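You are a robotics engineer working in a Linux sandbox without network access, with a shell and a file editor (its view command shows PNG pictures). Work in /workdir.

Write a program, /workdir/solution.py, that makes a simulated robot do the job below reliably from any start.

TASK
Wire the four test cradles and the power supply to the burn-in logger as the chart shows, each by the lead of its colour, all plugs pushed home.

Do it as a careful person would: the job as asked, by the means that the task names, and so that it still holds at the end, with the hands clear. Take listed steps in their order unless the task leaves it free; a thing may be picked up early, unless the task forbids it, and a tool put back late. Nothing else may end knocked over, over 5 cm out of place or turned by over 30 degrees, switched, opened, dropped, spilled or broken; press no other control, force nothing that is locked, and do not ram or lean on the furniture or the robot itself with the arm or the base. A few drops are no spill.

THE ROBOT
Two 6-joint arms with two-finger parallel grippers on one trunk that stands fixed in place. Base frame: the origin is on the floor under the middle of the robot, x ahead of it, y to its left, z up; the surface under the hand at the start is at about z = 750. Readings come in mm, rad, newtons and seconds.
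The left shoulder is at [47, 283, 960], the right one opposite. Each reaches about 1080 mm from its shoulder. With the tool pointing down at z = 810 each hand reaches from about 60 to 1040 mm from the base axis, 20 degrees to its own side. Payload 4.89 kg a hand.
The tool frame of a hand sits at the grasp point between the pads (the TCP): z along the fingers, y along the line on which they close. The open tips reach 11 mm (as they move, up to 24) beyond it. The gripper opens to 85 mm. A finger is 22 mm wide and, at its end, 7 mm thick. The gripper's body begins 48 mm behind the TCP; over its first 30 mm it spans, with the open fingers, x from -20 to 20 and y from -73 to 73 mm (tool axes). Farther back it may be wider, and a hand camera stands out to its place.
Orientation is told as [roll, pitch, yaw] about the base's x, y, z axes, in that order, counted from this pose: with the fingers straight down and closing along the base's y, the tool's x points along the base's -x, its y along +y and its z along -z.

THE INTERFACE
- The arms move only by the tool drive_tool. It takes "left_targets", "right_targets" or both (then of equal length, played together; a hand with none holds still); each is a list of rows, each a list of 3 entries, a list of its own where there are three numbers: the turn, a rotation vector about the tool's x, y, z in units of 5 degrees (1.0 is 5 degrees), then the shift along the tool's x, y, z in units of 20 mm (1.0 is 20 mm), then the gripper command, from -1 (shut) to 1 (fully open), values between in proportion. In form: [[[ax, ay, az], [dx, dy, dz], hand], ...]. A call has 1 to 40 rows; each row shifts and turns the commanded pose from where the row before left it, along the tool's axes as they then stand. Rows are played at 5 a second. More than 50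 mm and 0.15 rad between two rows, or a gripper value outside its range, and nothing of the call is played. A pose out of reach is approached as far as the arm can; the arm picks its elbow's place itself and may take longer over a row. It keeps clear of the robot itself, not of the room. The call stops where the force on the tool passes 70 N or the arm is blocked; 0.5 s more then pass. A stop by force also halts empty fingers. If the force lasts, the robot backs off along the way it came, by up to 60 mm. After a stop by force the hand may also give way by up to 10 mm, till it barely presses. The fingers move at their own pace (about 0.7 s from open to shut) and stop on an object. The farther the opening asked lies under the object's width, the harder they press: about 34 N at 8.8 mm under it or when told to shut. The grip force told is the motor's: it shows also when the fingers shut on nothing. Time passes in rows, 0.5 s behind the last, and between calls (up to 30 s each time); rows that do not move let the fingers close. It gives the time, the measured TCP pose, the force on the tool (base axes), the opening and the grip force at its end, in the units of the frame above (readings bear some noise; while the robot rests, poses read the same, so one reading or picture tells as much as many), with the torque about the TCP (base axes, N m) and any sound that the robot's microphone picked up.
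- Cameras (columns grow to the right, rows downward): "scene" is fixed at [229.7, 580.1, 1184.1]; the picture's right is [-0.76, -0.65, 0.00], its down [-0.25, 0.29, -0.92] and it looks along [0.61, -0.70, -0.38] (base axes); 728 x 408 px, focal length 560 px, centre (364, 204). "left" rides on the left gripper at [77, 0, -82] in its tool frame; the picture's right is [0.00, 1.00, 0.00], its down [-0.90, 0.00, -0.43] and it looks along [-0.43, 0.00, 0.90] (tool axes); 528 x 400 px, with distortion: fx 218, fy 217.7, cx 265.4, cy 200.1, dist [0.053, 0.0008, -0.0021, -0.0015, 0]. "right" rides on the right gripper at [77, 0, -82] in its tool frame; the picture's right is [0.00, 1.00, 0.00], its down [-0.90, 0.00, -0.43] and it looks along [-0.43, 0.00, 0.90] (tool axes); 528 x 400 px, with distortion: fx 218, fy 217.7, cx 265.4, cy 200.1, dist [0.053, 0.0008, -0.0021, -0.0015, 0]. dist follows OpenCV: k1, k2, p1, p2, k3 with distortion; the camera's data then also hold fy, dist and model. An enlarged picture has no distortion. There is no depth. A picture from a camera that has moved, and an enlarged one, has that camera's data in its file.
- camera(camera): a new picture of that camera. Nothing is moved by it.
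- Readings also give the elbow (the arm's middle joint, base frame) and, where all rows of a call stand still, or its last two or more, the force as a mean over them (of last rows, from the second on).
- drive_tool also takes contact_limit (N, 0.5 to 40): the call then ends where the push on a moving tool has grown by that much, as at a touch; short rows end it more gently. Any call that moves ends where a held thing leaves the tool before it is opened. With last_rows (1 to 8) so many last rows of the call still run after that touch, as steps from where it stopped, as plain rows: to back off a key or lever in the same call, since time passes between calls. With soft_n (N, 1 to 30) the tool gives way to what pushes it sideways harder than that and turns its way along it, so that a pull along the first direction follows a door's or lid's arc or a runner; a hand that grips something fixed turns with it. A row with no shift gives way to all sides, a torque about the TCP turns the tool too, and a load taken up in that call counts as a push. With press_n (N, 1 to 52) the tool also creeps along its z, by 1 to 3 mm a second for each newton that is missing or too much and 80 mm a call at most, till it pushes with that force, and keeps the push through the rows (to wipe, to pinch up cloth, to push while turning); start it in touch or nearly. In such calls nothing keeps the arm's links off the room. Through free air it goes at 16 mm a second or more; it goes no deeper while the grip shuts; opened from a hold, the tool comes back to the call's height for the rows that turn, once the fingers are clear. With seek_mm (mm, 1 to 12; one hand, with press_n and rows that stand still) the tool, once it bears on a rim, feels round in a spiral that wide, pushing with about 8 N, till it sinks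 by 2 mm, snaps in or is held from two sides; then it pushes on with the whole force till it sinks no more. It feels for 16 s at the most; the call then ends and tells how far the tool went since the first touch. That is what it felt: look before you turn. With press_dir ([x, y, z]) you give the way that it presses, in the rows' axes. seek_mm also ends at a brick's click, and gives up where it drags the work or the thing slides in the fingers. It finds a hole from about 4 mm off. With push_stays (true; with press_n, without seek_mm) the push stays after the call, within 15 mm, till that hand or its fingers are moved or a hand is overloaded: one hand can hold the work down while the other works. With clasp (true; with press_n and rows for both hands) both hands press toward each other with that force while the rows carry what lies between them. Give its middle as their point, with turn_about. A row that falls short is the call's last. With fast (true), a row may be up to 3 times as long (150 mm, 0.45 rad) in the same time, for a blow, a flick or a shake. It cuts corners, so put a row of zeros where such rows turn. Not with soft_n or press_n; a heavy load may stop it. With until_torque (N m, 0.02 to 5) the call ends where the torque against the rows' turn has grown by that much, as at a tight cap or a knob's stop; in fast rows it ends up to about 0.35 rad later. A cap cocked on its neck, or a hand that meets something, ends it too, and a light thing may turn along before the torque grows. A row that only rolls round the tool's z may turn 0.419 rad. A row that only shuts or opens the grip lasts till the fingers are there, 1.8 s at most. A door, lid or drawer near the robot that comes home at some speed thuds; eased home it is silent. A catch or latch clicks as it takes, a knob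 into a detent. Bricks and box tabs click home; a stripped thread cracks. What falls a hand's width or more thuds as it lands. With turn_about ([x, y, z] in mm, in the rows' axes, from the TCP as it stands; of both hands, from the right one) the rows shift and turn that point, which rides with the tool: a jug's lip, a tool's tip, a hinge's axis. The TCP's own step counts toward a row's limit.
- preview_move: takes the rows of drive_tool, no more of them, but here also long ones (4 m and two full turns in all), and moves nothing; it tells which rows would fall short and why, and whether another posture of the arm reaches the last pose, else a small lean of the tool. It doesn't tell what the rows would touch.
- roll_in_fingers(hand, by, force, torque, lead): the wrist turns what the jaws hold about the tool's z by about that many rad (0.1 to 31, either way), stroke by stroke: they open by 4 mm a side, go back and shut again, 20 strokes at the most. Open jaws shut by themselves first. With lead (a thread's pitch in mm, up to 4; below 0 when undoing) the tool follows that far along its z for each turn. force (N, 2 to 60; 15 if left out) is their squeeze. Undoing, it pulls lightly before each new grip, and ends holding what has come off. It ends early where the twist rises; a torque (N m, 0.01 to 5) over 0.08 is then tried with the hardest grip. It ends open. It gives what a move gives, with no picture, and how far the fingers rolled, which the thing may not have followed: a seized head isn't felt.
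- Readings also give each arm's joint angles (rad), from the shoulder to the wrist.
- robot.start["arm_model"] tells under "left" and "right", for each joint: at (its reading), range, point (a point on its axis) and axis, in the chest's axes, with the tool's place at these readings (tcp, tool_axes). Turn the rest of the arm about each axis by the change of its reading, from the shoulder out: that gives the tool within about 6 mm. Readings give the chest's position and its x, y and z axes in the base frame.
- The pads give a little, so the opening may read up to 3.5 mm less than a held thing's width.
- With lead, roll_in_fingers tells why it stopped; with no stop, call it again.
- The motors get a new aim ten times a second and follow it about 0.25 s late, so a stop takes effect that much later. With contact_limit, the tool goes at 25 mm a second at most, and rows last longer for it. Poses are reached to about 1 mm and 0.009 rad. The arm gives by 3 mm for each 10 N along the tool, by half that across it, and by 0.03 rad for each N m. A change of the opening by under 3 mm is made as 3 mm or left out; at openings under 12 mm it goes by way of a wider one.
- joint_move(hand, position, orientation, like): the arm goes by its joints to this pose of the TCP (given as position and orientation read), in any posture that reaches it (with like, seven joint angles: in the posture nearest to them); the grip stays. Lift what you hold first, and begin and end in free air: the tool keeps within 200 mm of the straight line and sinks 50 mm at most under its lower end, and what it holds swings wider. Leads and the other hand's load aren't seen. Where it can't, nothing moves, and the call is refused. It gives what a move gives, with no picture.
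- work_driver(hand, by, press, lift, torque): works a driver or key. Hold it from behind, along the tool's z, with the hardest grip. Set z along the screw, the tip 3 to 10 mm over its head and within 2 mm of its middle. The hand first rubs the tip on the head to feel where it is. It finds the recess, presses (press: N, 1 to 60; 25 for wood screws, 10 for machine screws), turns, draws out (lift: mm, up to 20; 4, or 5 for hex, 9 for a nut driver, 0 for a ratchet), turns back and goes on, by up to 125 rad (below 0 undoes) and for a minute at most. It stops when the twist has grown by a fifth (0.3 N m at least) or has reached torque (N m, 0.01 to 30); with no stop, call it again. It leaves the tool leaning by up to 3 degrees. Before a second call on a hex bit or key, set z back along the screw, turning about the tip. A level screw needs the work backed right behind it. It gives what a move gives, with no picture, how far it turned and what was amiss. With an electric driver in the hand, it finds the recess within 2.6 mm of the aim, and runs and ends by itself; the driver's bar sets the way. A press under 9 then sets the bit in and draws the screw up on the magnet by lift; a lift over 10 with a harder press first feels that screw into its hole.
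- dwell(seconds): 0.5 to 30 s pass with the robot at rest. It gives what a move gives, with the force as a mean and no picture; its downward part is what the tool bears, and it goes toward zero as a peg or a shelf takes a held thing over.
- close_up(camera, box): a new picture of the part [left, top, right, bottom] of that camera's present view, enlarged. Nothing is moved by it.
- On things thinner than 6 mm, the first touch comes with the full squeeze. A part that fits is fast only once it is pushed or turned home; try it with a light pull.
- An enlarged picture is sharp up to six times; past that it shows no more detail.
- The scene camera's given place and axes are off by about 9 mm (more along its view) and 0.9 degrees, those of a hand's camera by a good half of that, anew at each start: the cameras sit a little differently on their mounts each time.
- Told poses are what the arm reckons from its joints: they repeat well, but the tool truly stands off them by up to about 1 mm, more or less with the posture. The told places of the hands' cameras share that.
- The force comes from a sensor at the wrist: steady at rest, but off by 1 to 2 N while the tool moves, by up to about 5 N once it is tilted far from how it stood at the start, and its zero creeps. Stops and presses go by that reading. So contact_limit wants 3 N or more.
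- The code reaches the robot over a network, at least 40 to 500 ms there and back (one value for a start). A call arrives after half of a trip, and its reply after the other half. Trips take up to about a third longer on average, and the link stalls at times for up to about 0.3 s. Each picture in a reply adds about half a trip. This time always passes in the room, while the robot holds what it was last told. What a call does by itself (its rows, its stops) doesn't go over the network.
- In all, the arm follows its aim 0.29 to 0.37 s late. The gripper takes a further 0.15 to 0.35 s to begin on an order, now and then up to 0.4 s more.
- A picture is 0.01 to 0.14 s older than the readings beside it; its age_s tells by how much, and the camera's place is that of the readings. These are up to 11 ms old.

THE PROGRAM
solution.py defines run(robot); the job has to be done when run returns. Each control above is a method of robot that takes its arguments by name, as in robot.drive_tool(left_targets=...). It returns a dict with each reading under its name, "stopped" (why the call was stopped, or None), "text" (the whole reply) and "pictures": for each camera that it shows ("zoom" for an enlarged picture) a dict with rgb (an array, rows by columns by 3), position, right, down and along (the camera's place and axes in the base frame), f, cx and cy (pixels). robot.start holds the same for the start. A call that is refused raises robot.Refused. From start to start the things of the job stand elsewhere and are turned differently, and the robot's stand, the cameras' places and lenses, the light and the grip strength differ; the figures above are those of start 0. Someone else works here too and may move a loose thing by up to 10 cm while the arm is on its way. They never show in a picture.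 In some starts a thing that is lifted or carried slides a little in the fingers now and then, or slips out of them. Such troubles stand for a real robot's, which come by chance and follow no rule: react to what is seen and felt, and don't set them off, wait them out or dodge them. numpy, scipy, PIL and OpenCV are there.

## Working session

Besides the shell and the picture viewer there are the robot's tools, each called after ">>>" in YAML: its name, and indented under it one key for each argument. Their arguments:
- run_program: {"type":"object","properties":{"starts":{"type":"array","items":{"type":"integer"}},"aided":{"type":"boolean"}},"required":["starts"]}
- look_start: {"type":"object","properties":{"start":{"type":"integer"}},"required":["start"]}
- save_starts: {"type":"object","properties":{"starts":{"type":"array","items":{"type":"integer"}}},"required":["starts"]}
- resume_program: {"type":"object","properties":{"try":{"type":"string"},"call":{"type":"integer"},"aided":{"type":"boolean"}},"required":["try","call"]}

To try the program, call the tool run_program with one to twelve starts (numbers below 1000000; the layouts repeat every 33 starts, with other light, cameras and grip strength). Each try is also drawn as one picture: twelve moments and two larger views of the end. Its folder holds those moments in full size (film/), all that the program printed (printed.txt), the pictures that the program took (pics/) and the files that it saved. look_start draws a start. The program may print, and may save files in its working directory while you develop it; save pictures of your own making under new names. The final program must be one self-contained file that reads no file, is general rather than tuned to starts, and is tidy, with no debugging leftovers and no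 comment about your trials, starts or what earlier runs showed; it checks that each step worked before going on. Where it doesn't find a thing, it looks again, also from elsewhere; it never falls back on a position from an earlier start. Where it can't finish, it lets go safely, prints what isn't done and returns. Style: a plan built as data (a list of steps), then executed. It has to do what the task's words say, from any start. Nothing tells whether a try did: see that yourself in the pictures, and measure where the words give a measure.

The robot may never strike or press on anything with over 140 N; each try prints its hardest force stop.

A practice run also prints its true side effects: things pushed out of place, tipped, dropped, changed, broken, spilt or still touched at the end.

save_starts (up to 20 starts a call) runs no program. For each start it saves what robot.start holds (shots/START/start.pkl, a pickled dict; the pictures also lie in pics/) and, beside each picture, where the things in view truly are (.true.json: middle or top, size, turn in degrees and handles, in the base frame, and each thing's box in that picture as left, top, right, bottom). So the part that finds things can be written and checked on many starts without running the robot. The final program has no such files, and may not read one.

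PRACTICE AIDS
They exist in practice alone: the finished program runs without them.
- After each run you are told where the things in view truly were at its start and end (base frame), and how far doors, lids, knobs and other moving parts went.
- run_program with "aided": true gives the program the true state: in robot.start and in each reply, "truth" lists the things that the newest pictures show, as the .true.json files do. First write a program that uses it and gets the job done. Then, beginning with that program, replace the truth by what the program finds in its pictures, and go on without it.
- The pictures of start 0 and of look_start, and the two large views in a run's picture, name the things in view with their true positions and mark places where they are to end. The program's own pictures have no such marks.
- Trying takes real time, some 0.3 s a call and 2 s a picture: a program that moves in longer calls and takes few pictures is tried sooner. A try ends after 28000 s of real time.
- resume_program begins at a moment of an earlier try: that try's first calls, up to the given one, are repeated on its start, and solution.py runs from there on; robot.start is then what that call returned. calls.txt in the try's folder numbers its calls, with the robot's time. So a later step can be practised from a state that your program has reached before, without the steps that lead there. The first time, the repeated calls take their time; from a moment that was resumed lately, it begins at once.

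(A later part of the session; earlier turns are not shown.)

```bash
cd /workdir; cat src/70_job.py
```

```text
# ----------------------------------------------------------------------------------------- the job

# Push the plug of the lead of this colour home in this socket.
Step = namedtuple("Step", "colour socket")
TUG = 6.0


class Job:
    """What is known of the room, and the actions that the steps are made of."""

    def __init__(self, rig):
        self.rig = rig
        self.sockets, self.done = [], []
        self.face = self.middle = self.bench = None
        self.plugs = {}
        self.idle_force = np.zeros(3)

    # ----- looking

    def hover(self, hand, eye, pitches=(0, -12, -24, -36)):
        """The pose that puts the hand's camera at a place, as upright as the arm's reach allows."""
        poses = [Pose.putting(hand.eye, np.array(eye, float), pitch=pitch) for pitch in pitches]
        return next((pose for pose in poses if hand.spare_reach(pose) > 25), poses[-1])

    def make_room(self, hand, *places):
        """Have the other hand draw back towards the robot unless it is well clear of these places."""
        other = self.rig.other(hand)
        nearest = max(other.side * place[1] for place in places)
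        if other.aim.at[0] > 450 and (other.side * other.aim.at[1] < nearest + 420 or other.aim.at[2] < BENCH_Z + 200):
            other.move(Pose([430, other.side * 340, 1040]))

    def go(self, hand, *way):
        """Move a hand through free air, if need be by way of a place nearer to its shoulder."""
        self.make_room(hand, *(pose.at for pose in way))
        if hand.move(*way):
            return
        inward = np.append(70 * heading(bearing(hand.shoulder - hand.aim.at)), 0.0)
        if not hand.move(hand.aim.shifted(inward), way[0].shifted(inward), *way):
            raise Trouble(f"the {hand.name} arm was held up on its way")

    def find_supply(self):
        left = self.rig.hands[0]
        for x, y in ((720, 230), (780, 330), (660, 120), (760, 0)):
            left.asked_gap = FULL_GAP
            self.go(left, Pose([x, y, 1070]))
            front = supply_front(left.shot([0, 0, 528, 400]))
            if front is not None:
                return front
        raise Trouble("the power supply was not found")

    def find_sockets(self):
        """Look along the boxes from above and from low in front, starting at the supply."""
        face, start = self.find_supply()
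        for shift in (0, 35, -35):
            sightings = []
            for along, back, up, pitch in ((-20, 130, 190, -25), (-150, 185, 125, -50), (-280, 130, 190, -25)):
                sides = dict(zip(self.rig.hands, start + shift + along - np.array([0, 370])))
                for hand in sides:
                    hand.asked_gap = FULL_GAP
                self.rig.move({hand: [self.hover(hand, [face - back, y, BENCH_Z + up], [pitch, pitch - 12])]
                               for hand, y in sides.items()})
                for hand, y in sides.items():
                    shot = hand.look([[face, y + dy, BENCH_Z + dz] for dy, dz in grid([-150, 150], [5, BOX_HEIGHT])])
                    sightings += sight_sockets(hand, shot, face)
            self.sockets = gather_sockets(sightings) if sightings else []
            if self.sockets:
                face = np.mean([socket.at[0] for socket in self.sockets])
            if Counter(socket.kind for socket in self.sockets) == SOCKET_COUNTS:
                self.face, self.middle = face, (self.sockets[0].at[1] + self.sockets[-1].at[1]) / 2
                return
        raise Trouble("the ten sockets were not all found")

    def read_wiring(self):
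        logger = np.mean([socket.at[1] for socket in self.sockets if socket.kind is WIDE])
        hand = self.rig.hands[int(logger < 0)]
        for back, aside, up, half in ((170, 0, 170, 175), (130, 25, 170, 175), (210, -30, 200, 250), (150, -40, 190, 190)):
            self.go(hand, self.hover(hand, [self.face - back, logger + aside, BENCH_Z + up], [-68]))
            board = [[self.face + 160, logger + dy, BENCH_Z + dz] for dy, dz in grid([-half, half], [50, 210])]
            wiring = read_chart(hand.look(board), self.sockets)
            if wiring:
                return wiring
        raise Trouble("the chart could not be read")

    def enter(self, shot, close=False):
        """Add a shot to the map, leaving out the plugs that are in their sockets."""
        self.bench.add(shot, close)
        for colour, socket in self.done:
            ends = np.array([socket.at - [socket.kind.length + 4, 0, 0], socket.at])
            shadows = shot.eye + (ends - shot.eye) * (shot.eye[2] - BENCH_Z - 4) / (shot.eye[2] - socket.at[2])
            self.bench.likeness[colour][self.bench.near(shadows[:, :2], socket.kind.width / 2 + 5)] = 0

    def survey(self, plan):
        """Map the bench with both hands and find the plugs that the plan still needs."""
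        for hand in self.rig.hands:
            hand.asked_gap = FULL_GAP
        self.rig.move({hand: [self.hover(hand, [self.face - 175, self.middle + hand.side * 215, BENCH_Z + 370])]
                       for hand in self.rig.hands})
        self.bench = Bench(self.face, self.middle)
        for hand in self.rig.hands:
            self.enter(hand.look([[self.face - back, self.middle + hand.side * out, BENCH_Z]
                                  for back, out in grid([0, 275], [-10, 460])]))
        self.match_plugs(plan)

    def match_plugs(self, plan):
        """Find in the map the plug for each step."""
        self.plugs = {}
        for colour in COLOURS:
            steps = [step for step in plan if step.colour == colour]
            plugs = self.bench.find_plugs(colour, [step.socket.kind for step in steps]) if steps else []
            cost = [[np.sum((plug.at - step.socket.at[:2]) ** 2) + 1e9 * (plug.kind is not step.socket.kind)
                     for step in steps] for plug in plugs]
            if plugs:
                self.plugs.update({steps[k]: plugs[j] for j, k in zip(*linear_sum_assignment(cost))})

    def look_down(self, hand, place, corners):
        """Map the bench between some corners afresh, from close above a place."""
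        poses = [Pose.putting(hand.eye, np.array([min(place[0] - 25 + 3.5 * pitch, self.face - 50), place[1],
                                                  BENCH_Z + 225 + pitch]), pitch=pitch) for pitch in (0, -10, -20, -28)]
        hand.asked_gap = FULL_GAP
        self.go(hand, next((pose for pose in poses if hand.spare_reach(pose) > 30), poses[-1]))
        self.enter(hand.look([[x, y, BENCH_Z] for x, y in corners]), close=True)

    def search(self, plan, shift):
        """Go over the bench from close by, for plugs that the survey did not show."""
        for out in (330, 110, -110, -330):
            place = np.array([self.face - 130, self.middle + out + shift])
            self.look_down(self.rig.hands[int(place[1] < 0)], place, place + grid([-110, 130], [-150, 150]))
        self.match_plugs(plan)

    def look_closely(self, hand, plug, kinds):
        """The plug as it is seen from just above it."""
        middle = placed([-plug.kind.length / 2, 0], plug.at, plug.yaw)
        self.look_down(hand, middle, placed([-30, 0], middle, plug.yaw) + grid([-70, 70], [-95, 95]))
        fits = [self.bench.plug_at(plug.colour, kind, blob) for blob in self.bench.blobs(plug.colour)
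                for kind in kinds if np.linalg.norm(blob - middle) < 40]
        best = max(fits, key=lambda fit: fit.fit + 0.08 * (fit.kind is plug.kind), default=None)
        if best is None or best.fit < 0.5:
            raise Trouble("the plug is not where it was")
        return best

    # ----- choosing

    def heights(self, plug, trail=(), cords=True):
        """How high things stand on the bench, but for a plug and a stretch of its cord."""
        bench = self.bench
        own = bench.footprint(plug, 2.3)
        if len(trail):
            own |= bench.near([at for at, _ in trail], CORD / 2 + 2.3)
        loose = np.zeros(own.shape, np.float32)
        for colour, likeness in bench.likeness.items():
            there = gaussian_filter(likeness, 0.8) > 0.5
            height = np.full(own.shape, CORD)
            across = there & bench.footprint(plug, -1.5)
            if colour != plug.colour and colour in COLOURS and across.sum() > 20:
                height[bench.near(bench.cells[across].mean(0), 25)] = PLUG_HEIGHT + CORD
            for step in self.done:
                if step.colour == colour:
                    away = np.linalg.norm(bench.cells - step.socket.at[:2] + [36, 0], axis=2)
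                    height = np.maximum(height, 44 * ramp(-away, -100, -15))
            loose = np.maximum(loose, height * there * cords)
        thick = cv2.morphologyEx((~own & (loose > 0)).astype(np.uint8), cv2.MORPH_OPEN, disc(9))
        loose = np.maximum(loose, thick * PLUG_HEIGHT)
        for other in self.plugs.values():
            if other.colour != plug.colour:
                loose = np.maximum(loose, bench.footprint(other, 0) * PLUG_HEIGHT)
        heights = np.pad(loose * ~own, ((0, 220), (0, 0))).astype(np.float32)
        beyond = bench.corner[0] + np.arange(len(heights))[:, None] - self.face
        sides = bench.cells[0, :, 1]
        heights[(beyond >= 0) & (sides < self.sockets[0].at[1] + 45) & (sides > self.sockets[-1].at[1] - 55)] = BOX_HEIGHT
        for socket in self.sockets:
            aside = abs(sides - socket.at[1])
            if socket.kind is NARROW:
                heights[(beyond > 8) & (aside < 50)] = 105
            if any(step.socket is socket for step in self.done):
                heights[(beyond > -40) & (beyond < 0) & (aside < socket.kind.width / 2 + 3)] = socket.at[2] - BENCH_Z + 8
        heights[beyond.ravel() > 80] = 300
        return heights, cv2.dilate(heights, disc(5))

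    def reaches(self, hand, hold, socket):
        return hand.spare_reach(hold.pose(socket.place(hand) + [8, 0, 0])) > 12

    def best_grip(self, plug, socket, tried):
        """The best way to take a plug: a grip that can push it home, else one that can move it."""
        def style(grip):
            return grip.firm, grip.width, grip.height, *np.round(grip.pose.angles[:2])

        def rated(grip):
            far = grip.hand.side * (socket.at[1] if grip.firm else plug.at[1]) < 0
            return grip._replace(cost=grip.cost + 0.7 * far + 8 * (not grip.firm) + 3 * used[style(grip)])

        def best_of(grips, heights, extra):
            best = None
            for grip in sorted(map(rated, grips), key=lambda grip: grip.cost):
                if best and best.cost <= grip.cost + extra:
                    break
                spare = min(grip.hand.spare_reach(grip.pose.shifted(UP * up)) for up in (0, 70))
                if spare < 10 or (grip.firm and not self.reaches(grip.hand, expected_hold(grip.pose, plug), socket)):
                    continue
                exact, wide = room_for(grip, self.bench, heights)
                cost = grip.cost + extra + 2 * (wide < -0.1) + 1.5 * (spare < 35)
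                if exact >= -0.1 and (best is None or cost < best.cost):
                    best = grip._replace(cost=cost)
            return best

        used = Counter(map(style, tried))
        body = [grip for hand in self.rig.hands for grip in body_grips(hand, plug)]
        body += [grip._replace(firm=False) for grip in body if grip.firm]
        best = best_of(body, self.heights(plug), 0)
        if best is None or best.cost > 15:
            trail = self.bench.cord_of(plug, 200)
            cord = [grip for hand in self.rig.hands for grip in cord_grips(hand, trail)]
            choice = [best, best_of(cord, self.heights(plug, trail), 0),
                      best_of(body, self.heights(plug, cords=False), 22)]
            best = min(filter(None, choice), key=lambda grip: grip.cost, default=None)
        return best

    def free_spot(self, grip, plug, socket):
        """The pose that lays a plug down where it can be taken by an arm that reaches its socket.

        A cord that is pushed buckles and twists its plug over, so spots that pull it are preferred.
        """
        bench = self.bench
        own = (bench.likeness[plug.colour] > 0.2) & bench.near(plug.at, 90)
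        blocked = (self.heights(plug)[0][:len(own)] > 0) & ~own | ~bench.top
        room = cv2.distanceTransform((~blocked).astype(np.uint8), cv2.DIST_L2, 5)
        places = bench.cells[50:245:6, 110:-110:6].reshape(-1, 2)
        middle, anchor = placed([[-plug.kind.length / 2, 0], [-150, 0]], plug.at, plug.yaw)
        distance, taut = (np.linalg.norm(places - point, axis=1) for point in (middle, anchor))
        cost = 6 * np.maximum(30 - bench.sample(room, places), 0) + distance / 4 + 100 * (distance < 20)
        cost += np.linalg.norm(places - socket.at[:2], axis=1) / 10 + 0.6 * np.maximum(135 - taut, 0)
        for other in self.plugs.values():
            if other.colour == plug.colour and np.linalg.norm(other.at - plug.at) > 40:
                cost += np.maximum(np.linalg.norm(places - other.at, axis=1) - CORD_LENGTH - 40, 0) / 4
        for step in self.done:
            span = np.linalg.norm(places - step.socket.at[:2], axis=1)
            cost += 2 * np.maximum(100 - span, 0) + (step.colour == plug.colour) * 5 * np.maximum(span - 360, 0)
        for k in np.argsort(cost)[:2000]:
            along = plug.yaw + np.clip(wrap(bearing(places[k] - anchor) - plug.yaw), -60, 60)
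            for yaw in along - np.sign(along) * np.array([0, 40, 80]):
                laid = plug._replace(at=places[k] + heading(yaw) * plug.kind.length / 2, yaw=yaw)
                pose = moved(grip.pose, plug, laid.at, yaw)
                retakes = (next(body_grips(hand, laid)) for hand in self.rig.hands)
                if (grip.hand.spare_reach(pose.shifted(UP * 60)) > 15 and any(
                        again.hand.spare_reach(again.pose.shifted(UP * 70)) > 20
                        and self.reaches(again.hand, expected_hold(again.pose, laid), socket) for again in retakes)):
                    return pose
        raise Trouble("there is no free spot for the plug")

    def urgency(self, step):
        """Plugs near the boxes come first, and last those that would come to lie over another plug.

        A lead's narrow end goes before its wide one, which is less easily twisted over by the cord.
        """
        if step not in self.plugs:
            return -100.0
        plug, mouth = self.plugs[step], step.socket.at[:2]
        nearness = plug.at[0]
        if plug.kind is NARROW:
            nearness = 15 + max(other.at[0] for other in self.plugs.values() if other.colour == plug.colour)
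        others = np.array([other.at for key, other in self.plugs.items() if key != step] + [self.bench.corner])
        way = np.sign(mouth[1] - plug.at[1]) if abs(mouth[1] - plug.at[1]) > 150 else 0
        way = way or -np.sign(heading(plug.yaw)[1])
        strand = mouth + np.array([[-10, 0], [-55, 0], [-80, 40 * way], [-90, 110 * way]])
        covered, buried = (self.bench.sample(self.bench.near(line, 40), others).sum() for line in (strand, strand[:2]))
        return (nearness - self.face) / 50 - 0.6 * covered - 3 * buried

    # ----- acting

    def take(self, grip):
        """Close the fingers on the lead; gives the bench's height as the arm reckons it."""
        hand, roll = grip.hand, grip.pose.angles[0]
        hand.asked_gap = grip.opening
        back = np.array([max(grip.pose.at[0] - self.face + 60, 0), 0, 0])
        high = [grip.pose.shifted(UP * up - back) for up in (110, 90, 70)]
        self.go(hand, next((pose for pose in high if hand.spare_reach(pose) > 15), high[-1]),
                grip.pose.shifted(UP * (55 if grip.pose.at[0] > self.face - 70 else 20)))
        self.idle_force = hand.force
        for up, step in ((6, 45), (0 if grip.height else -0.8, 2)):
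            self.feel(hand, grip.pose.shifted(UP * up), step, 2.0)
        short = hand.pose.at[2] - grip.pose.at[2]
        if short + grip.height > (1.5 if grip.width == CORD else 5.8):
            raise Trouble("the fingers met something on their way down")
        ground = short if short < 2 and not grip.height and (hand.force - self.idle_force)[2] > 1.5 else 0.0
        if abs(roll) > 11:
            # Fingers that lean this far would pop the plug out: draw it aside and straighten up first.
            opening, side = grip.width + 2, -np.sign(roll)
            hand.grip(opening)
            way = [regripped(grip, opening, lean, short + 0.3, side * aside)
                   for lean, aside in ((roll, 0), (roll, 9), (roll / 2, 17))]
            hand.move(*way, step=3, contact_limit=15)
        hand.grip(0.0)
        return BENCH_Z + ground

    def feel(self, hand, goal, step, steady):
        """Move towards a pose until a lasting force is felt; tells whether it was reached."""
        for _ in range(4):
            gap = hand.gap
            if hand.move(goal, step=step, contact_limit=TUG):
                return True
            if hand.gap < gap - 1.5 or np.linalg.norm(hand.force - self.idle_force) > steady:
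                break
        return False

    def carry(self, hand, *way):
        width = hand.gap
        for goal in way:
            if not self.feel(hand, goal, 45, TUG - 1.5):
                raise Trouble("the plug was held back" if hand.gap > min(width, PLUG_HEIGHT) - 1.5 else "the plug slipped out")

    def lifted(self, pose):
        """The way up to carrying height and clear of the boxes."""
        up = Pose([*pose.at[:2], CARRY_Z + finger_length(PLUG_HEIGHT)], *pose.angles)
        return [up] + [up.shifted([self.face - 70 - up.at[0], 0, 0])] * int(up.at[0] > self.face - 70)

    def release(self, hand, play=6.0):
        hand.grip(min(hand.gap + play, FULL_GAP))
        hand.move(hand.aim.shifted(UP * 25), contact_limit=8)
        hand.move(hand.aim.shifted([min(self.face - 60 - hand.aim.at[0], 0), 0, 70]))

    def square_up(self, grip, plug):
        """Take a tilted plug anew with the hand leaning to either side, until it lies flat between the pads."""
        hand, opening = grip.hand, plug.kind.width + 7
        for roll in (15, -15):
            pose = regripped(grip, opening, roll, 0.5)
            if room_for(grip._replace(pose=pose, opening=opening), self.bench, self.heights(plug, cords=False))[0] < 0:
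                continue
            hand.grip(opening)
            self.feel(hand, pose, 2, 3.0)
            hand.grip(0.0)
            if hand.gap < plug.kind.width + 1:
                return

    def topple(self, grip, plug, first_side):
        """Tip over a plug that stands on its edge; tells whether there was room for that."""
        hand, opening = grip.hand, PLUG_HEIGHT + 10
        level = grip._replace(pose=Pose.putting([0, 0, finger_length(grip.width)], grip.pose.world(
            [0, 0, finger_length(grip.width)]), yaw=grip.pose.angles[2]), opening=opening)
        heights = self.heights(plug, cords=False)
        for side in (first_side, -first_side):
            way = [regripped(level, PLUG_HEIGHT, side * lean, height, -side * aside)
                   for lean, height, aside in ((0, 7.5, 0), (25, 4.5, 4), (50, 3.5, 8))]
            away = way[-1].shifted(-30 * way[-1].axes[:, 2])
            if (min(hand.spare_reach(pose) for pose in (*way, away)) > 10
                    and min(room_for(level._replace(pose=pose), self.bench, heights)[0] for pose in way) > -3):
                hand.grip(opening)
                self.feel(hand, way[0], 3, 3.0)
                hand.grip(0.0)
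                hand.move(*way[1:], step=3, contact_limit=10)
                hand.grip(opening)
                hand.move(hand.aim.shifted([*(away.at - way[-1].at)[:2], 8]), step=3, contact_limit=10)
                hand.move(hand.aim.shifted(UP * 70), contact_limit=10)
                hand.move(Pose(hand.aim.at + UP * 40, yaw=hand.aim.angles[2]))
                return True
        return False

    def put_down(self, grip, plug, socket):
        """Carry a held plug to a free spot and leave it there."""
        hand, spot = grip.hand, self.free_spot(grip, plug, socket)
        if abs(spot.angles[0]) > 11:
            spot = regripped(grip._replace(pose=spot), grip.width + 2, spot.angles[0] / 2, 0)
        self.make_room(hand, hand.aim.at, spot.at)
        self.carry(hand, *self.lifted(hand.aim), self.lifted(spot)[0])
        for up, step in ((10, 45), (0.7, 2.5)):
            self.feel(hand, spot.shifted(UP * up), step, 2.0)
        self.release(hand)

    def push_home(self, hand, plug, expected, socket):
        """Push the held plug into its socket; tells whether it snapped home."""
        kind, mouth = socket.kind, socket.place(hand)
        heard, hold = len(self.rig.sounds), expected

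        def at(gap):
            return hold.pose(mouth - [gap, 0, 0])

        def gap():
            return mouth[0] - hand.pose.world(hold.front)[0]

        def home():
            if gap() < kind.shell - 2.5 and not snapped():
                hand.move(hand.aim.shifted([14, 0, 0]), step=2, contact_limit=25)
            return snapped()

        def snapped():
            return any("snap" in sound for sound in self.rig.sounds[heard:]) and gap() < 5

        for look, seek in ((False, 0), (True, 4), (False, 6), (True, 6)):
            hold = seen_hold(hand, plug, expected) if look else expected
            if not -32 < hold.pitch < 6:
                continue
            hand.move(at(kind.shell + 7), at(kind.shell + 2), step=3)
            hand.move(at(-7), step=2, contact_limit=20 if seek else 15)
            if home():
                return True
            if seek:
                hand.move(at(kind.shell + 1.5), step=4)
                self.rig.drive({hand: hand.still(10)}, press_n=25, seek_mm=seek, press_dir=hand.aim.axes[0].tolist())
                hand.aim = hand.pose
                if home():
                    return True
            hand.move(hand.aim.shifted([gap() - kind.shell - 7, 0, 0]), step=4)
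            if hand.gap < plug.width - 2:
                raise Trouble("the plug slipped out")
        return False

    def plug_in(self, hand, plug, hold, socket):
        """Carry a held plug to its socket and push it home; tells whether that worked."""
        mouth = socket.place(hand)
        self.make_room(hand, hand.aim.at, mouth)
        way = self.lifted(hand.aim)
        ready = hold.pose(np.append(mouth[:2] - [60, 0], CARRY_Z))
        if (ready.at - way[-1].at)[:2] @ heading(plug.yaw) < -40:
            # Turning first lets the cord follow in a loop instead of buckling.
            turned = Pose(way[-1].at + 0.2 * (ready.at - way[-1].at), *(0.8 * ready.angles + 0.2 * way[-1].angles))
            way += [turned] * (hand.spare_reach(turned) > 10)
        self.carry(hand, *way, ready, hold.pose(mouth - [30, 0, -4]), hold.pose(mouth - [plug.kind.shell + 7, 0, 0]))
        if not self.push_home(hand, plug, hold, socket):
            self.carry(hand, hand.aim.shifted([-25, 0, 8]))
            return False
        hand.move(hand.aim.shifted([-0.1 * abs(hand.force[0]), 0, 0]))
        self.release(hand)
        return True

    def let_go(self):
        """Lay down what a hand holds and lift both hands clear."""
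        for hand in self.rig.hands:
            pose = hand.aim = hand.pose
            if hand.asked_gap == 0 and hand.gap > 1.5 and pose.at[2] > BENCH_Z + 40:
                self.feel(hand, pose.shifted([min(self.face - 100 - pose.at[0], 0), 0, 0]), 45, TUG)
                self.feel(hand, hand.aim.shifted(UP * (BENCH_Z + 28 - hand.aim.at[2])), 4, TUG)
            if pose.at[2] < BENCH_Z + 120:
                self.release(hand)

    def attempt(self, step, plan, tried):
        """Work on a step's plug; gives the step that got done, or None if the plug was only moved."""
        if step not in self.plugs:
            self.search(plan, 55 * (len(tried) % 3 - 1))
        if step not in self.plugs:
            raise Trouble("the plug was not found")
        ends = {other.socket.kind: other for other in (*plan, step) if other.colour == step.colour}
        plug = self.plugs[step]
        grip = self.best_grip(plug, step.socket, tried)
        plug = self.look_closely(grip.hand if grip else self.rig.hands[int(plug.at[1] < 0)], plug, list(ends))
        step = ends[plug.kind]
        grip = self.best_grip(plug, step.socket, tried)
        if grip is None:
            raise Trouble("there is no room for the fingers")
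        tried.append(grip)
        hand, kind = grip.hand, plug.kind
        bench_z = self.take(grip)
        if hand.gap < (1.5 if grip.width == CORD else PLUG_HEIGHT - 1.5):
            raise Trouble("the fingers missed the plug")
        if grip.width != CORD:
            if abs(hand.gap - math.hypot(kind.width, PLUG_HEIGHT)) < 1.1 and kind is not ROUND:
                self.square_up(grip, plug)
            if hand.gap < PLUG_HEIGHT + 1 and kind is not ROUND:
                if self.topple(grip, plug, (-1) ** len(tried)):
                    return None
            elif grip.firm and abs(hand.gap - kind.width) < 1 or kind is ROUND and grip.firm and hand.gap < kind.width:
                plug = plug._replace(width=min(kind.width, PLUG_HEIGHT, key=lambda width: abs(width - hand.gap)))
                if self.plug_in(hand, plug, expected_hold(hand.pose, plug, bench_z), step.socket):
                    return step
                self.put_down(grip, plug, step.socket)
                raise Trouble("the plug did not go in")
        self.put_down(grip, plug, step.socket)
        return None

    def execute(self, plan):
        """Work off the steps. One that fails waits for the others and is then tried another way."""
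        tried, failures = defaultdict(list), Counter()
        moved_last = None
        while plan and min(failures[step] for step in plan) < 7:
            self.survey(plan)
            step = max(plan, key=lambda step: self.urgency(step) - 1.0 * failures[step] + 10 * (step == moved_last))
            moved_last = None
            try:
                done = self.attempt(step, plan, tried[step])
            except Trouble:
                failures[step] += 1
                self.let_go()
                continue
            if done:
                plan.remove(done)
                self.done.append(done)
            else:
                failures[step] += 0.5
                moved_last = step if failures[step] < 2 else None


def run(robot):
    job = Job(Rig(robot))
    calibrate_cameras(job.rig)
    job.find_sockets()
    plan = [Step(colour, socket) for colour, ends in job.read_wiring().items() for socket in ends]
    job.execute(plan)
    job.survey(plan)
    for step in plan:
        print(f"not done: the {step.socket.kind.name} {step.colour} plug is not in its socket")
```

```bash
cd /workdir; cat dev/hooks.py sm.py blk.sh
```

```text
# ===== development hooks =====
import pickle, time, sys, traceback
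np.set_printoptions(precision=2, suppress=True, linewidth=170)
T0 = time.time(); CALLS = [0]; TAG = ['']; EXTRA = {}
def log(*a):
    with open('log.txt', 'a') as f: print(*a, file=f)
_call = Rig.call
def call(self, control, **k):
    r = _call(self, control, **k); CALLS[0] += 1
    if control == 'drive_tool':
        for h in SIDES:
            if h + '_targets' in k:
                log('  #%d %.1f' % (CALLS[0], r['clock']), h[0], len(k[h + '_targets']), r[h + '_position'], np.degrees(r[h + '_orientation']).round(1), 'F', r[h + '_wrist_force'], 'gap', r[h + '_finger_gap'], r[h + '_grasp_force'], {a: b for a, b in k.items() if 'targets' not in a and a != 'press_dir'} or '', (r['stopped'] or '')[:75], [l[:150] for l in r['text'].split('\n') if not l.startswith(('left_', 'right_', 'chest', 'clock', 'stopped', 'left joints', 'right joints'))] or '')
    elif 'heard' in r['text']: log('  #%d' % CALLS[0], control, [l for l in r['text'].split('\n') if 'heard' in l])
    return r
Rig.call = call
_picture = Hand.picture
def picture(self, box):
    p = _picture(self, box); f = sys._getframe(1)
    while f.f_code.co_name in ('look', 'shot', 'picture', '<listcomp>', 'look_down'): f = f.f_back
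    name = 'p%03d_%s_%s' % (CALLS[0], TAG[0] or f.f_code.co_name, self.name[0])
    pose = self.pose
    d = dict(f=p['f'], cx=p['cx'], cy=p['cy'], png=cv2.imencode('.png', p['rgb'])[1], eye=self.eye, eye_axes=self.eye_axes, at=pose.at, angles=pose.angles, gap=self.gap, hand=self.name, truth=self.rig.reading.get('truth'), **EXTRA)
    pickle.dump(d, open(name + '.pk', 'wb')); log('  pic', name)
    return p
Hand.picture = picture
def traced(name, show=lambda r: r):
    f = globals()[name]
    def g(*a, **k):
        t = time.process_time(); r = f(*a, **k); log('>', name, show(r), '(%.1fs)' % (time.process_time() - t)); return r
    globals()[name] = g
traced('fit_mount')

def ptxt(p): return '%s-%s(%.0f,%.0f,%.0f|%.2f%s)' % (p.kind.name[0], p.colour, *p.at, p.yaw, p.fit, ' EDGE' * (p.width != p.kind.width))
def gtxt(g): return g and '%s %s w%.0f open%.1f %s %s h%.0f cost %.1f' % (g.hand.name, 'FIRM' if g.firm else 'shift', g.width, g.opening, g.pose.at.round(1), g.pose.angles.round(0), g.height, g.cost)
def wrapm(name, before=None, after=None):
    f = getattr(Job, name)
    def g(self, *a, **k):
        if before: before(self, *a, **k)
        t = time.process_time()
        try: r = f(self, *a, **k)
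        except Trouble as e:
            if name in ('attempt', 'find_sockets', 'read_wiring', 'inspect'): log('!!! %s: %s' % (name.replace('attempt', 'do'), e))
            raise
        if after: after(self, r, time.process_time() - t, *a, **k)
        return r
    setattr(Job, name, g)
SHOW = {'red': (0, 0, 255), 'yellow': (0, 255, 255), 'blue': (255, 80, 0), 'white': (255, 255, 255), 'black': (0, 200, 0), 'blend': (160, 0, 160)}
def savemap(job, name, plugs, grip=None):
    b = job.bench; im = np.clip(sum(b.likeness[c][..., None] * SHOW[c] for c in SHOW) + b.top[..., None] * 35., 0, 255).astype('u1')
    for p in plugs:
        k = p.kind; P = placed([[0, k.width / 2], [-k.length, k.width / 2], [-k.length, -k.width / 2], [0, -k.width / 2], [k.shell + 4, 0]], p.at, p.yaw) - b.corner
        cv2.polylines(im, [np.round(P[:, ::-1] * 16).astype('i4')], True, (255, 0, 255), 1, cv2.LINE_AA, 4)
    if grip:
        for s in (1, -1):
            P = grip.pose.world([[x, s * (grip.opening / 2 + y), finger_length(grip.width)] for x, y in ((-11, 0), (11, 0), (11, 7), (-11, 7))])[:, :2] - b.corner
            cv2.polylines(im, [np.round(P[:, ::-1] * 16).astype('i4')], True, (255, 255, 0), 1, cv2.LINE_AA, 4)
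    cv2.imwrite('m%03d_%s.png' % (CALLS[0], name), im[::-1, ::-1])
def _sv(j, r, t, *a, **k):
    log('> survey (%.1fs)' % t, ' '.join(ptxt(p) for p in j.plugs.values())); savemap(j, 'survey', j.plugs.values())
wrapm('survey', after=_sv)
def _do(j, step, *a):
    log('=== #%d t=%.0f real=%.0f step %s %s y=%.0f' % (CALLS[0], j.rig.reading['clock'], time.time() - T0, step.colour, step.socket.kind.name, step.socket.at[1])); EXTRA.update(colour=step.colour, kind=step.socket.kind.name, socket=step.socket.at, face=j.face)
wrapm('attempt', before=_do, after=lambda j, r, t, *a: log('> do', bool(r)))
for n in ('topple', 'square_up', 'put_down', 'search'): wrapm(n, after=lambda j, r, t, *a, n=n: log('> ' + n, r, [h.gap for h in j.rig.hands]))
wrapm('take', after=lambda j, r, t, g: log('> took %.1f' % g.hand.gap, 'ground %.1f' % (r - BENCH_Z)))
wrapm('look_closely', after=lambda j, r, t, *a: log('> close', ptxt(r)))
def _bg(j, r, t, plug, *a):
    log('> grip (%.1fs)' % t, gtxt(r)); savemap(j, 'grip', [plug], r)
wrapm('best_grip', after=_bg)
wrapm('free_spot', after=lambda j, r, t, *a: log('> spot (%.1fs)' % t, r.at.round(0), r.angles.round(0)))
wrapm('find_sockets', after=lambda j, r, t: log('> sockets', ' '.join(s.kind.name[0] + ''.join('%s%s' % (h.name[0], p.round(1)) for h, p in s.places.items()) for s in j.sockets)))
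wrapm('read_wiring', after=lambda j, r, t: log('> wiring', {c: [j.sockets.index(s) for s in e] for c, e in r.items()}))
wrapm('push_home', before=lambda j, h, p, hold, s: log('> push', hold.front.round(2), round(hold.pitch, 1)), after=lambda j, r, t, h, p, hold, s: log('> pushed', r, 'front at', (h.pose.world(hold.front) - s.place(h)).round(1)))
_measure = seen_hold
def seen_hold(hand, plug, hold):
    EXTRA.update(hold=(hold.front, hold.pitch)); TAG[0] = 'measure_hold'; r = _measure(hand, plug, hold); TAG[0] = ''
    log('> hold', hold.front.round(1), round(hold.pitch, 1), '->', r.front.round(1), round(r.pitch, 1)); return r
_run = run
def run(robot):
    try: _run(robot)
    except Exception:
        log(traceback.format_exc()); print(traceback.format_exc()[-300:])
    log('END t=? real=%.0f' % (time.time() - T0))
import sys,re,glob
# one token for each attempt:  colour+kind:how:outcome
SH={'the fingers missed the plug':'MISS','the fingers closed on':'gap','the fingers met something on their way down':'MET','the plug was held back':'HELD','the plug slipped out':'SLIP','the plug did not go in':'NOTIN','there is no room for the fingers':'NOROOM','the plug is not where it was':'GONE','the plug was not found':'NOTFOUND',"that was the lead's other plug":'OTHER','there is no free spot for the plug':'NOSPOT','arm was held up on its way':'ARM'}
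for run in sorted(sum((glob.glob(a) for a in sys.argv[1:]),[])):
    out=[]; cur=None; end=''
    for l in open(run+'/log.txt'):
        m=re.match(r'=== #(\d+) .* step (\w+) (\w+) y=(\S+)',l)
        if m:
            cur=dict(n=m[1],who={'black':'K','red':'R','blue':'B','yellow':'Y','white':'W'}[m[2]]+(m[3][0] if m[3]!='round' else 'lr'[float(m[4])<150]),how='',res='',x=''); out.append(cur)
        elif l.startswith('END'): end=l.strip()
        elif l.startswith('Traceback'): end='CRASH'; out.append(dict(n='',who='CRASH',how='',res='x',x=''))
        elif l.startswith('!!!') and not l.startswith('!!! do'): out.append(dict(n='',who=l.strip(),how='',res='x',x=''))
        elif cur is None: continue
        elif l.startswith('> grip'):
            m=re.search(r'\[\s*(\S+)[^\[]*\] h(\d) cost (\S+)',l)
            cur['how']=('F' if 'FIRM' in l else 'c' if ' w4 ' in l else 's' if 'shift' in l else '')
            cur['sty']=(('r%d'%abs(float(m[1])) if abs(float(m[1]))>1 else '')+('^' if m[2]!='0' else '')+('!' if float(m[3])>21.9 else '')) if m else ''
        elif l.startswith('> took'): cur['gap']=l.split()[2]
        elif l.startswith('> topple'): cur['x']+='T' if 'True' in l else 't'
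        elif l.startswith('> square_up'): cur['x']+='Q'
        elif l.startswith('> search'): cur['x']+='S'
        elif l.startswith('> hold'): cur['x']+='h'
        elif l.startswith('> do False') and cur['how']=='F': cur['how']='F('+cur.get('gap','')+')'
        elif 'leant' in l and 'LEANT' not in cur['x']: cur['x']+='LEANT'
        elif l.startswith('> close') and 'EDGE' in l: cur['x']+='e'
        elif 'seek_mm' in l: cur['x']+='~'
        elif 'pop' in l and 'heard' in l: cur['x']+='POP'
        elif 'thud' in l and 'heard' in l: cur['x']+='THUD'
        elif l.startswith('!!! do'):
            t=l[8:].strip()
            for k,v in SH.items(): t=t.replace(k,v)
            cur['res']=t.replace(' mm','').replace(' ','')
    print(run.split('start')[1]+':',' '.join(('%s%s%s%s'%(c['who'],c['how'] if c['how']!='F' else '+' if not c['res'] else 'F',c.get('sty',''),c['x'])+(':'+c['res'] if c['res'] else '')+('#'+c['n'] if c['res'] or c['x'] or c['how']!='F' else '')) for c in out))
#!/bin/sh
# blk.sh RUN start call [width] : the log of one attempt
awk -v n="=== #$3 " 'index($0,n)==1{p=1;print;next} /^=== /{p=0} p' runs/$1_start$2/log.txt | grep -v -E "pic p|> survey" | sed -E 's/ +/ /g; s/\[ /[/g; s/contact_limit/cl/; s/the tool //g' | cut -c1-${4:-170}
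```

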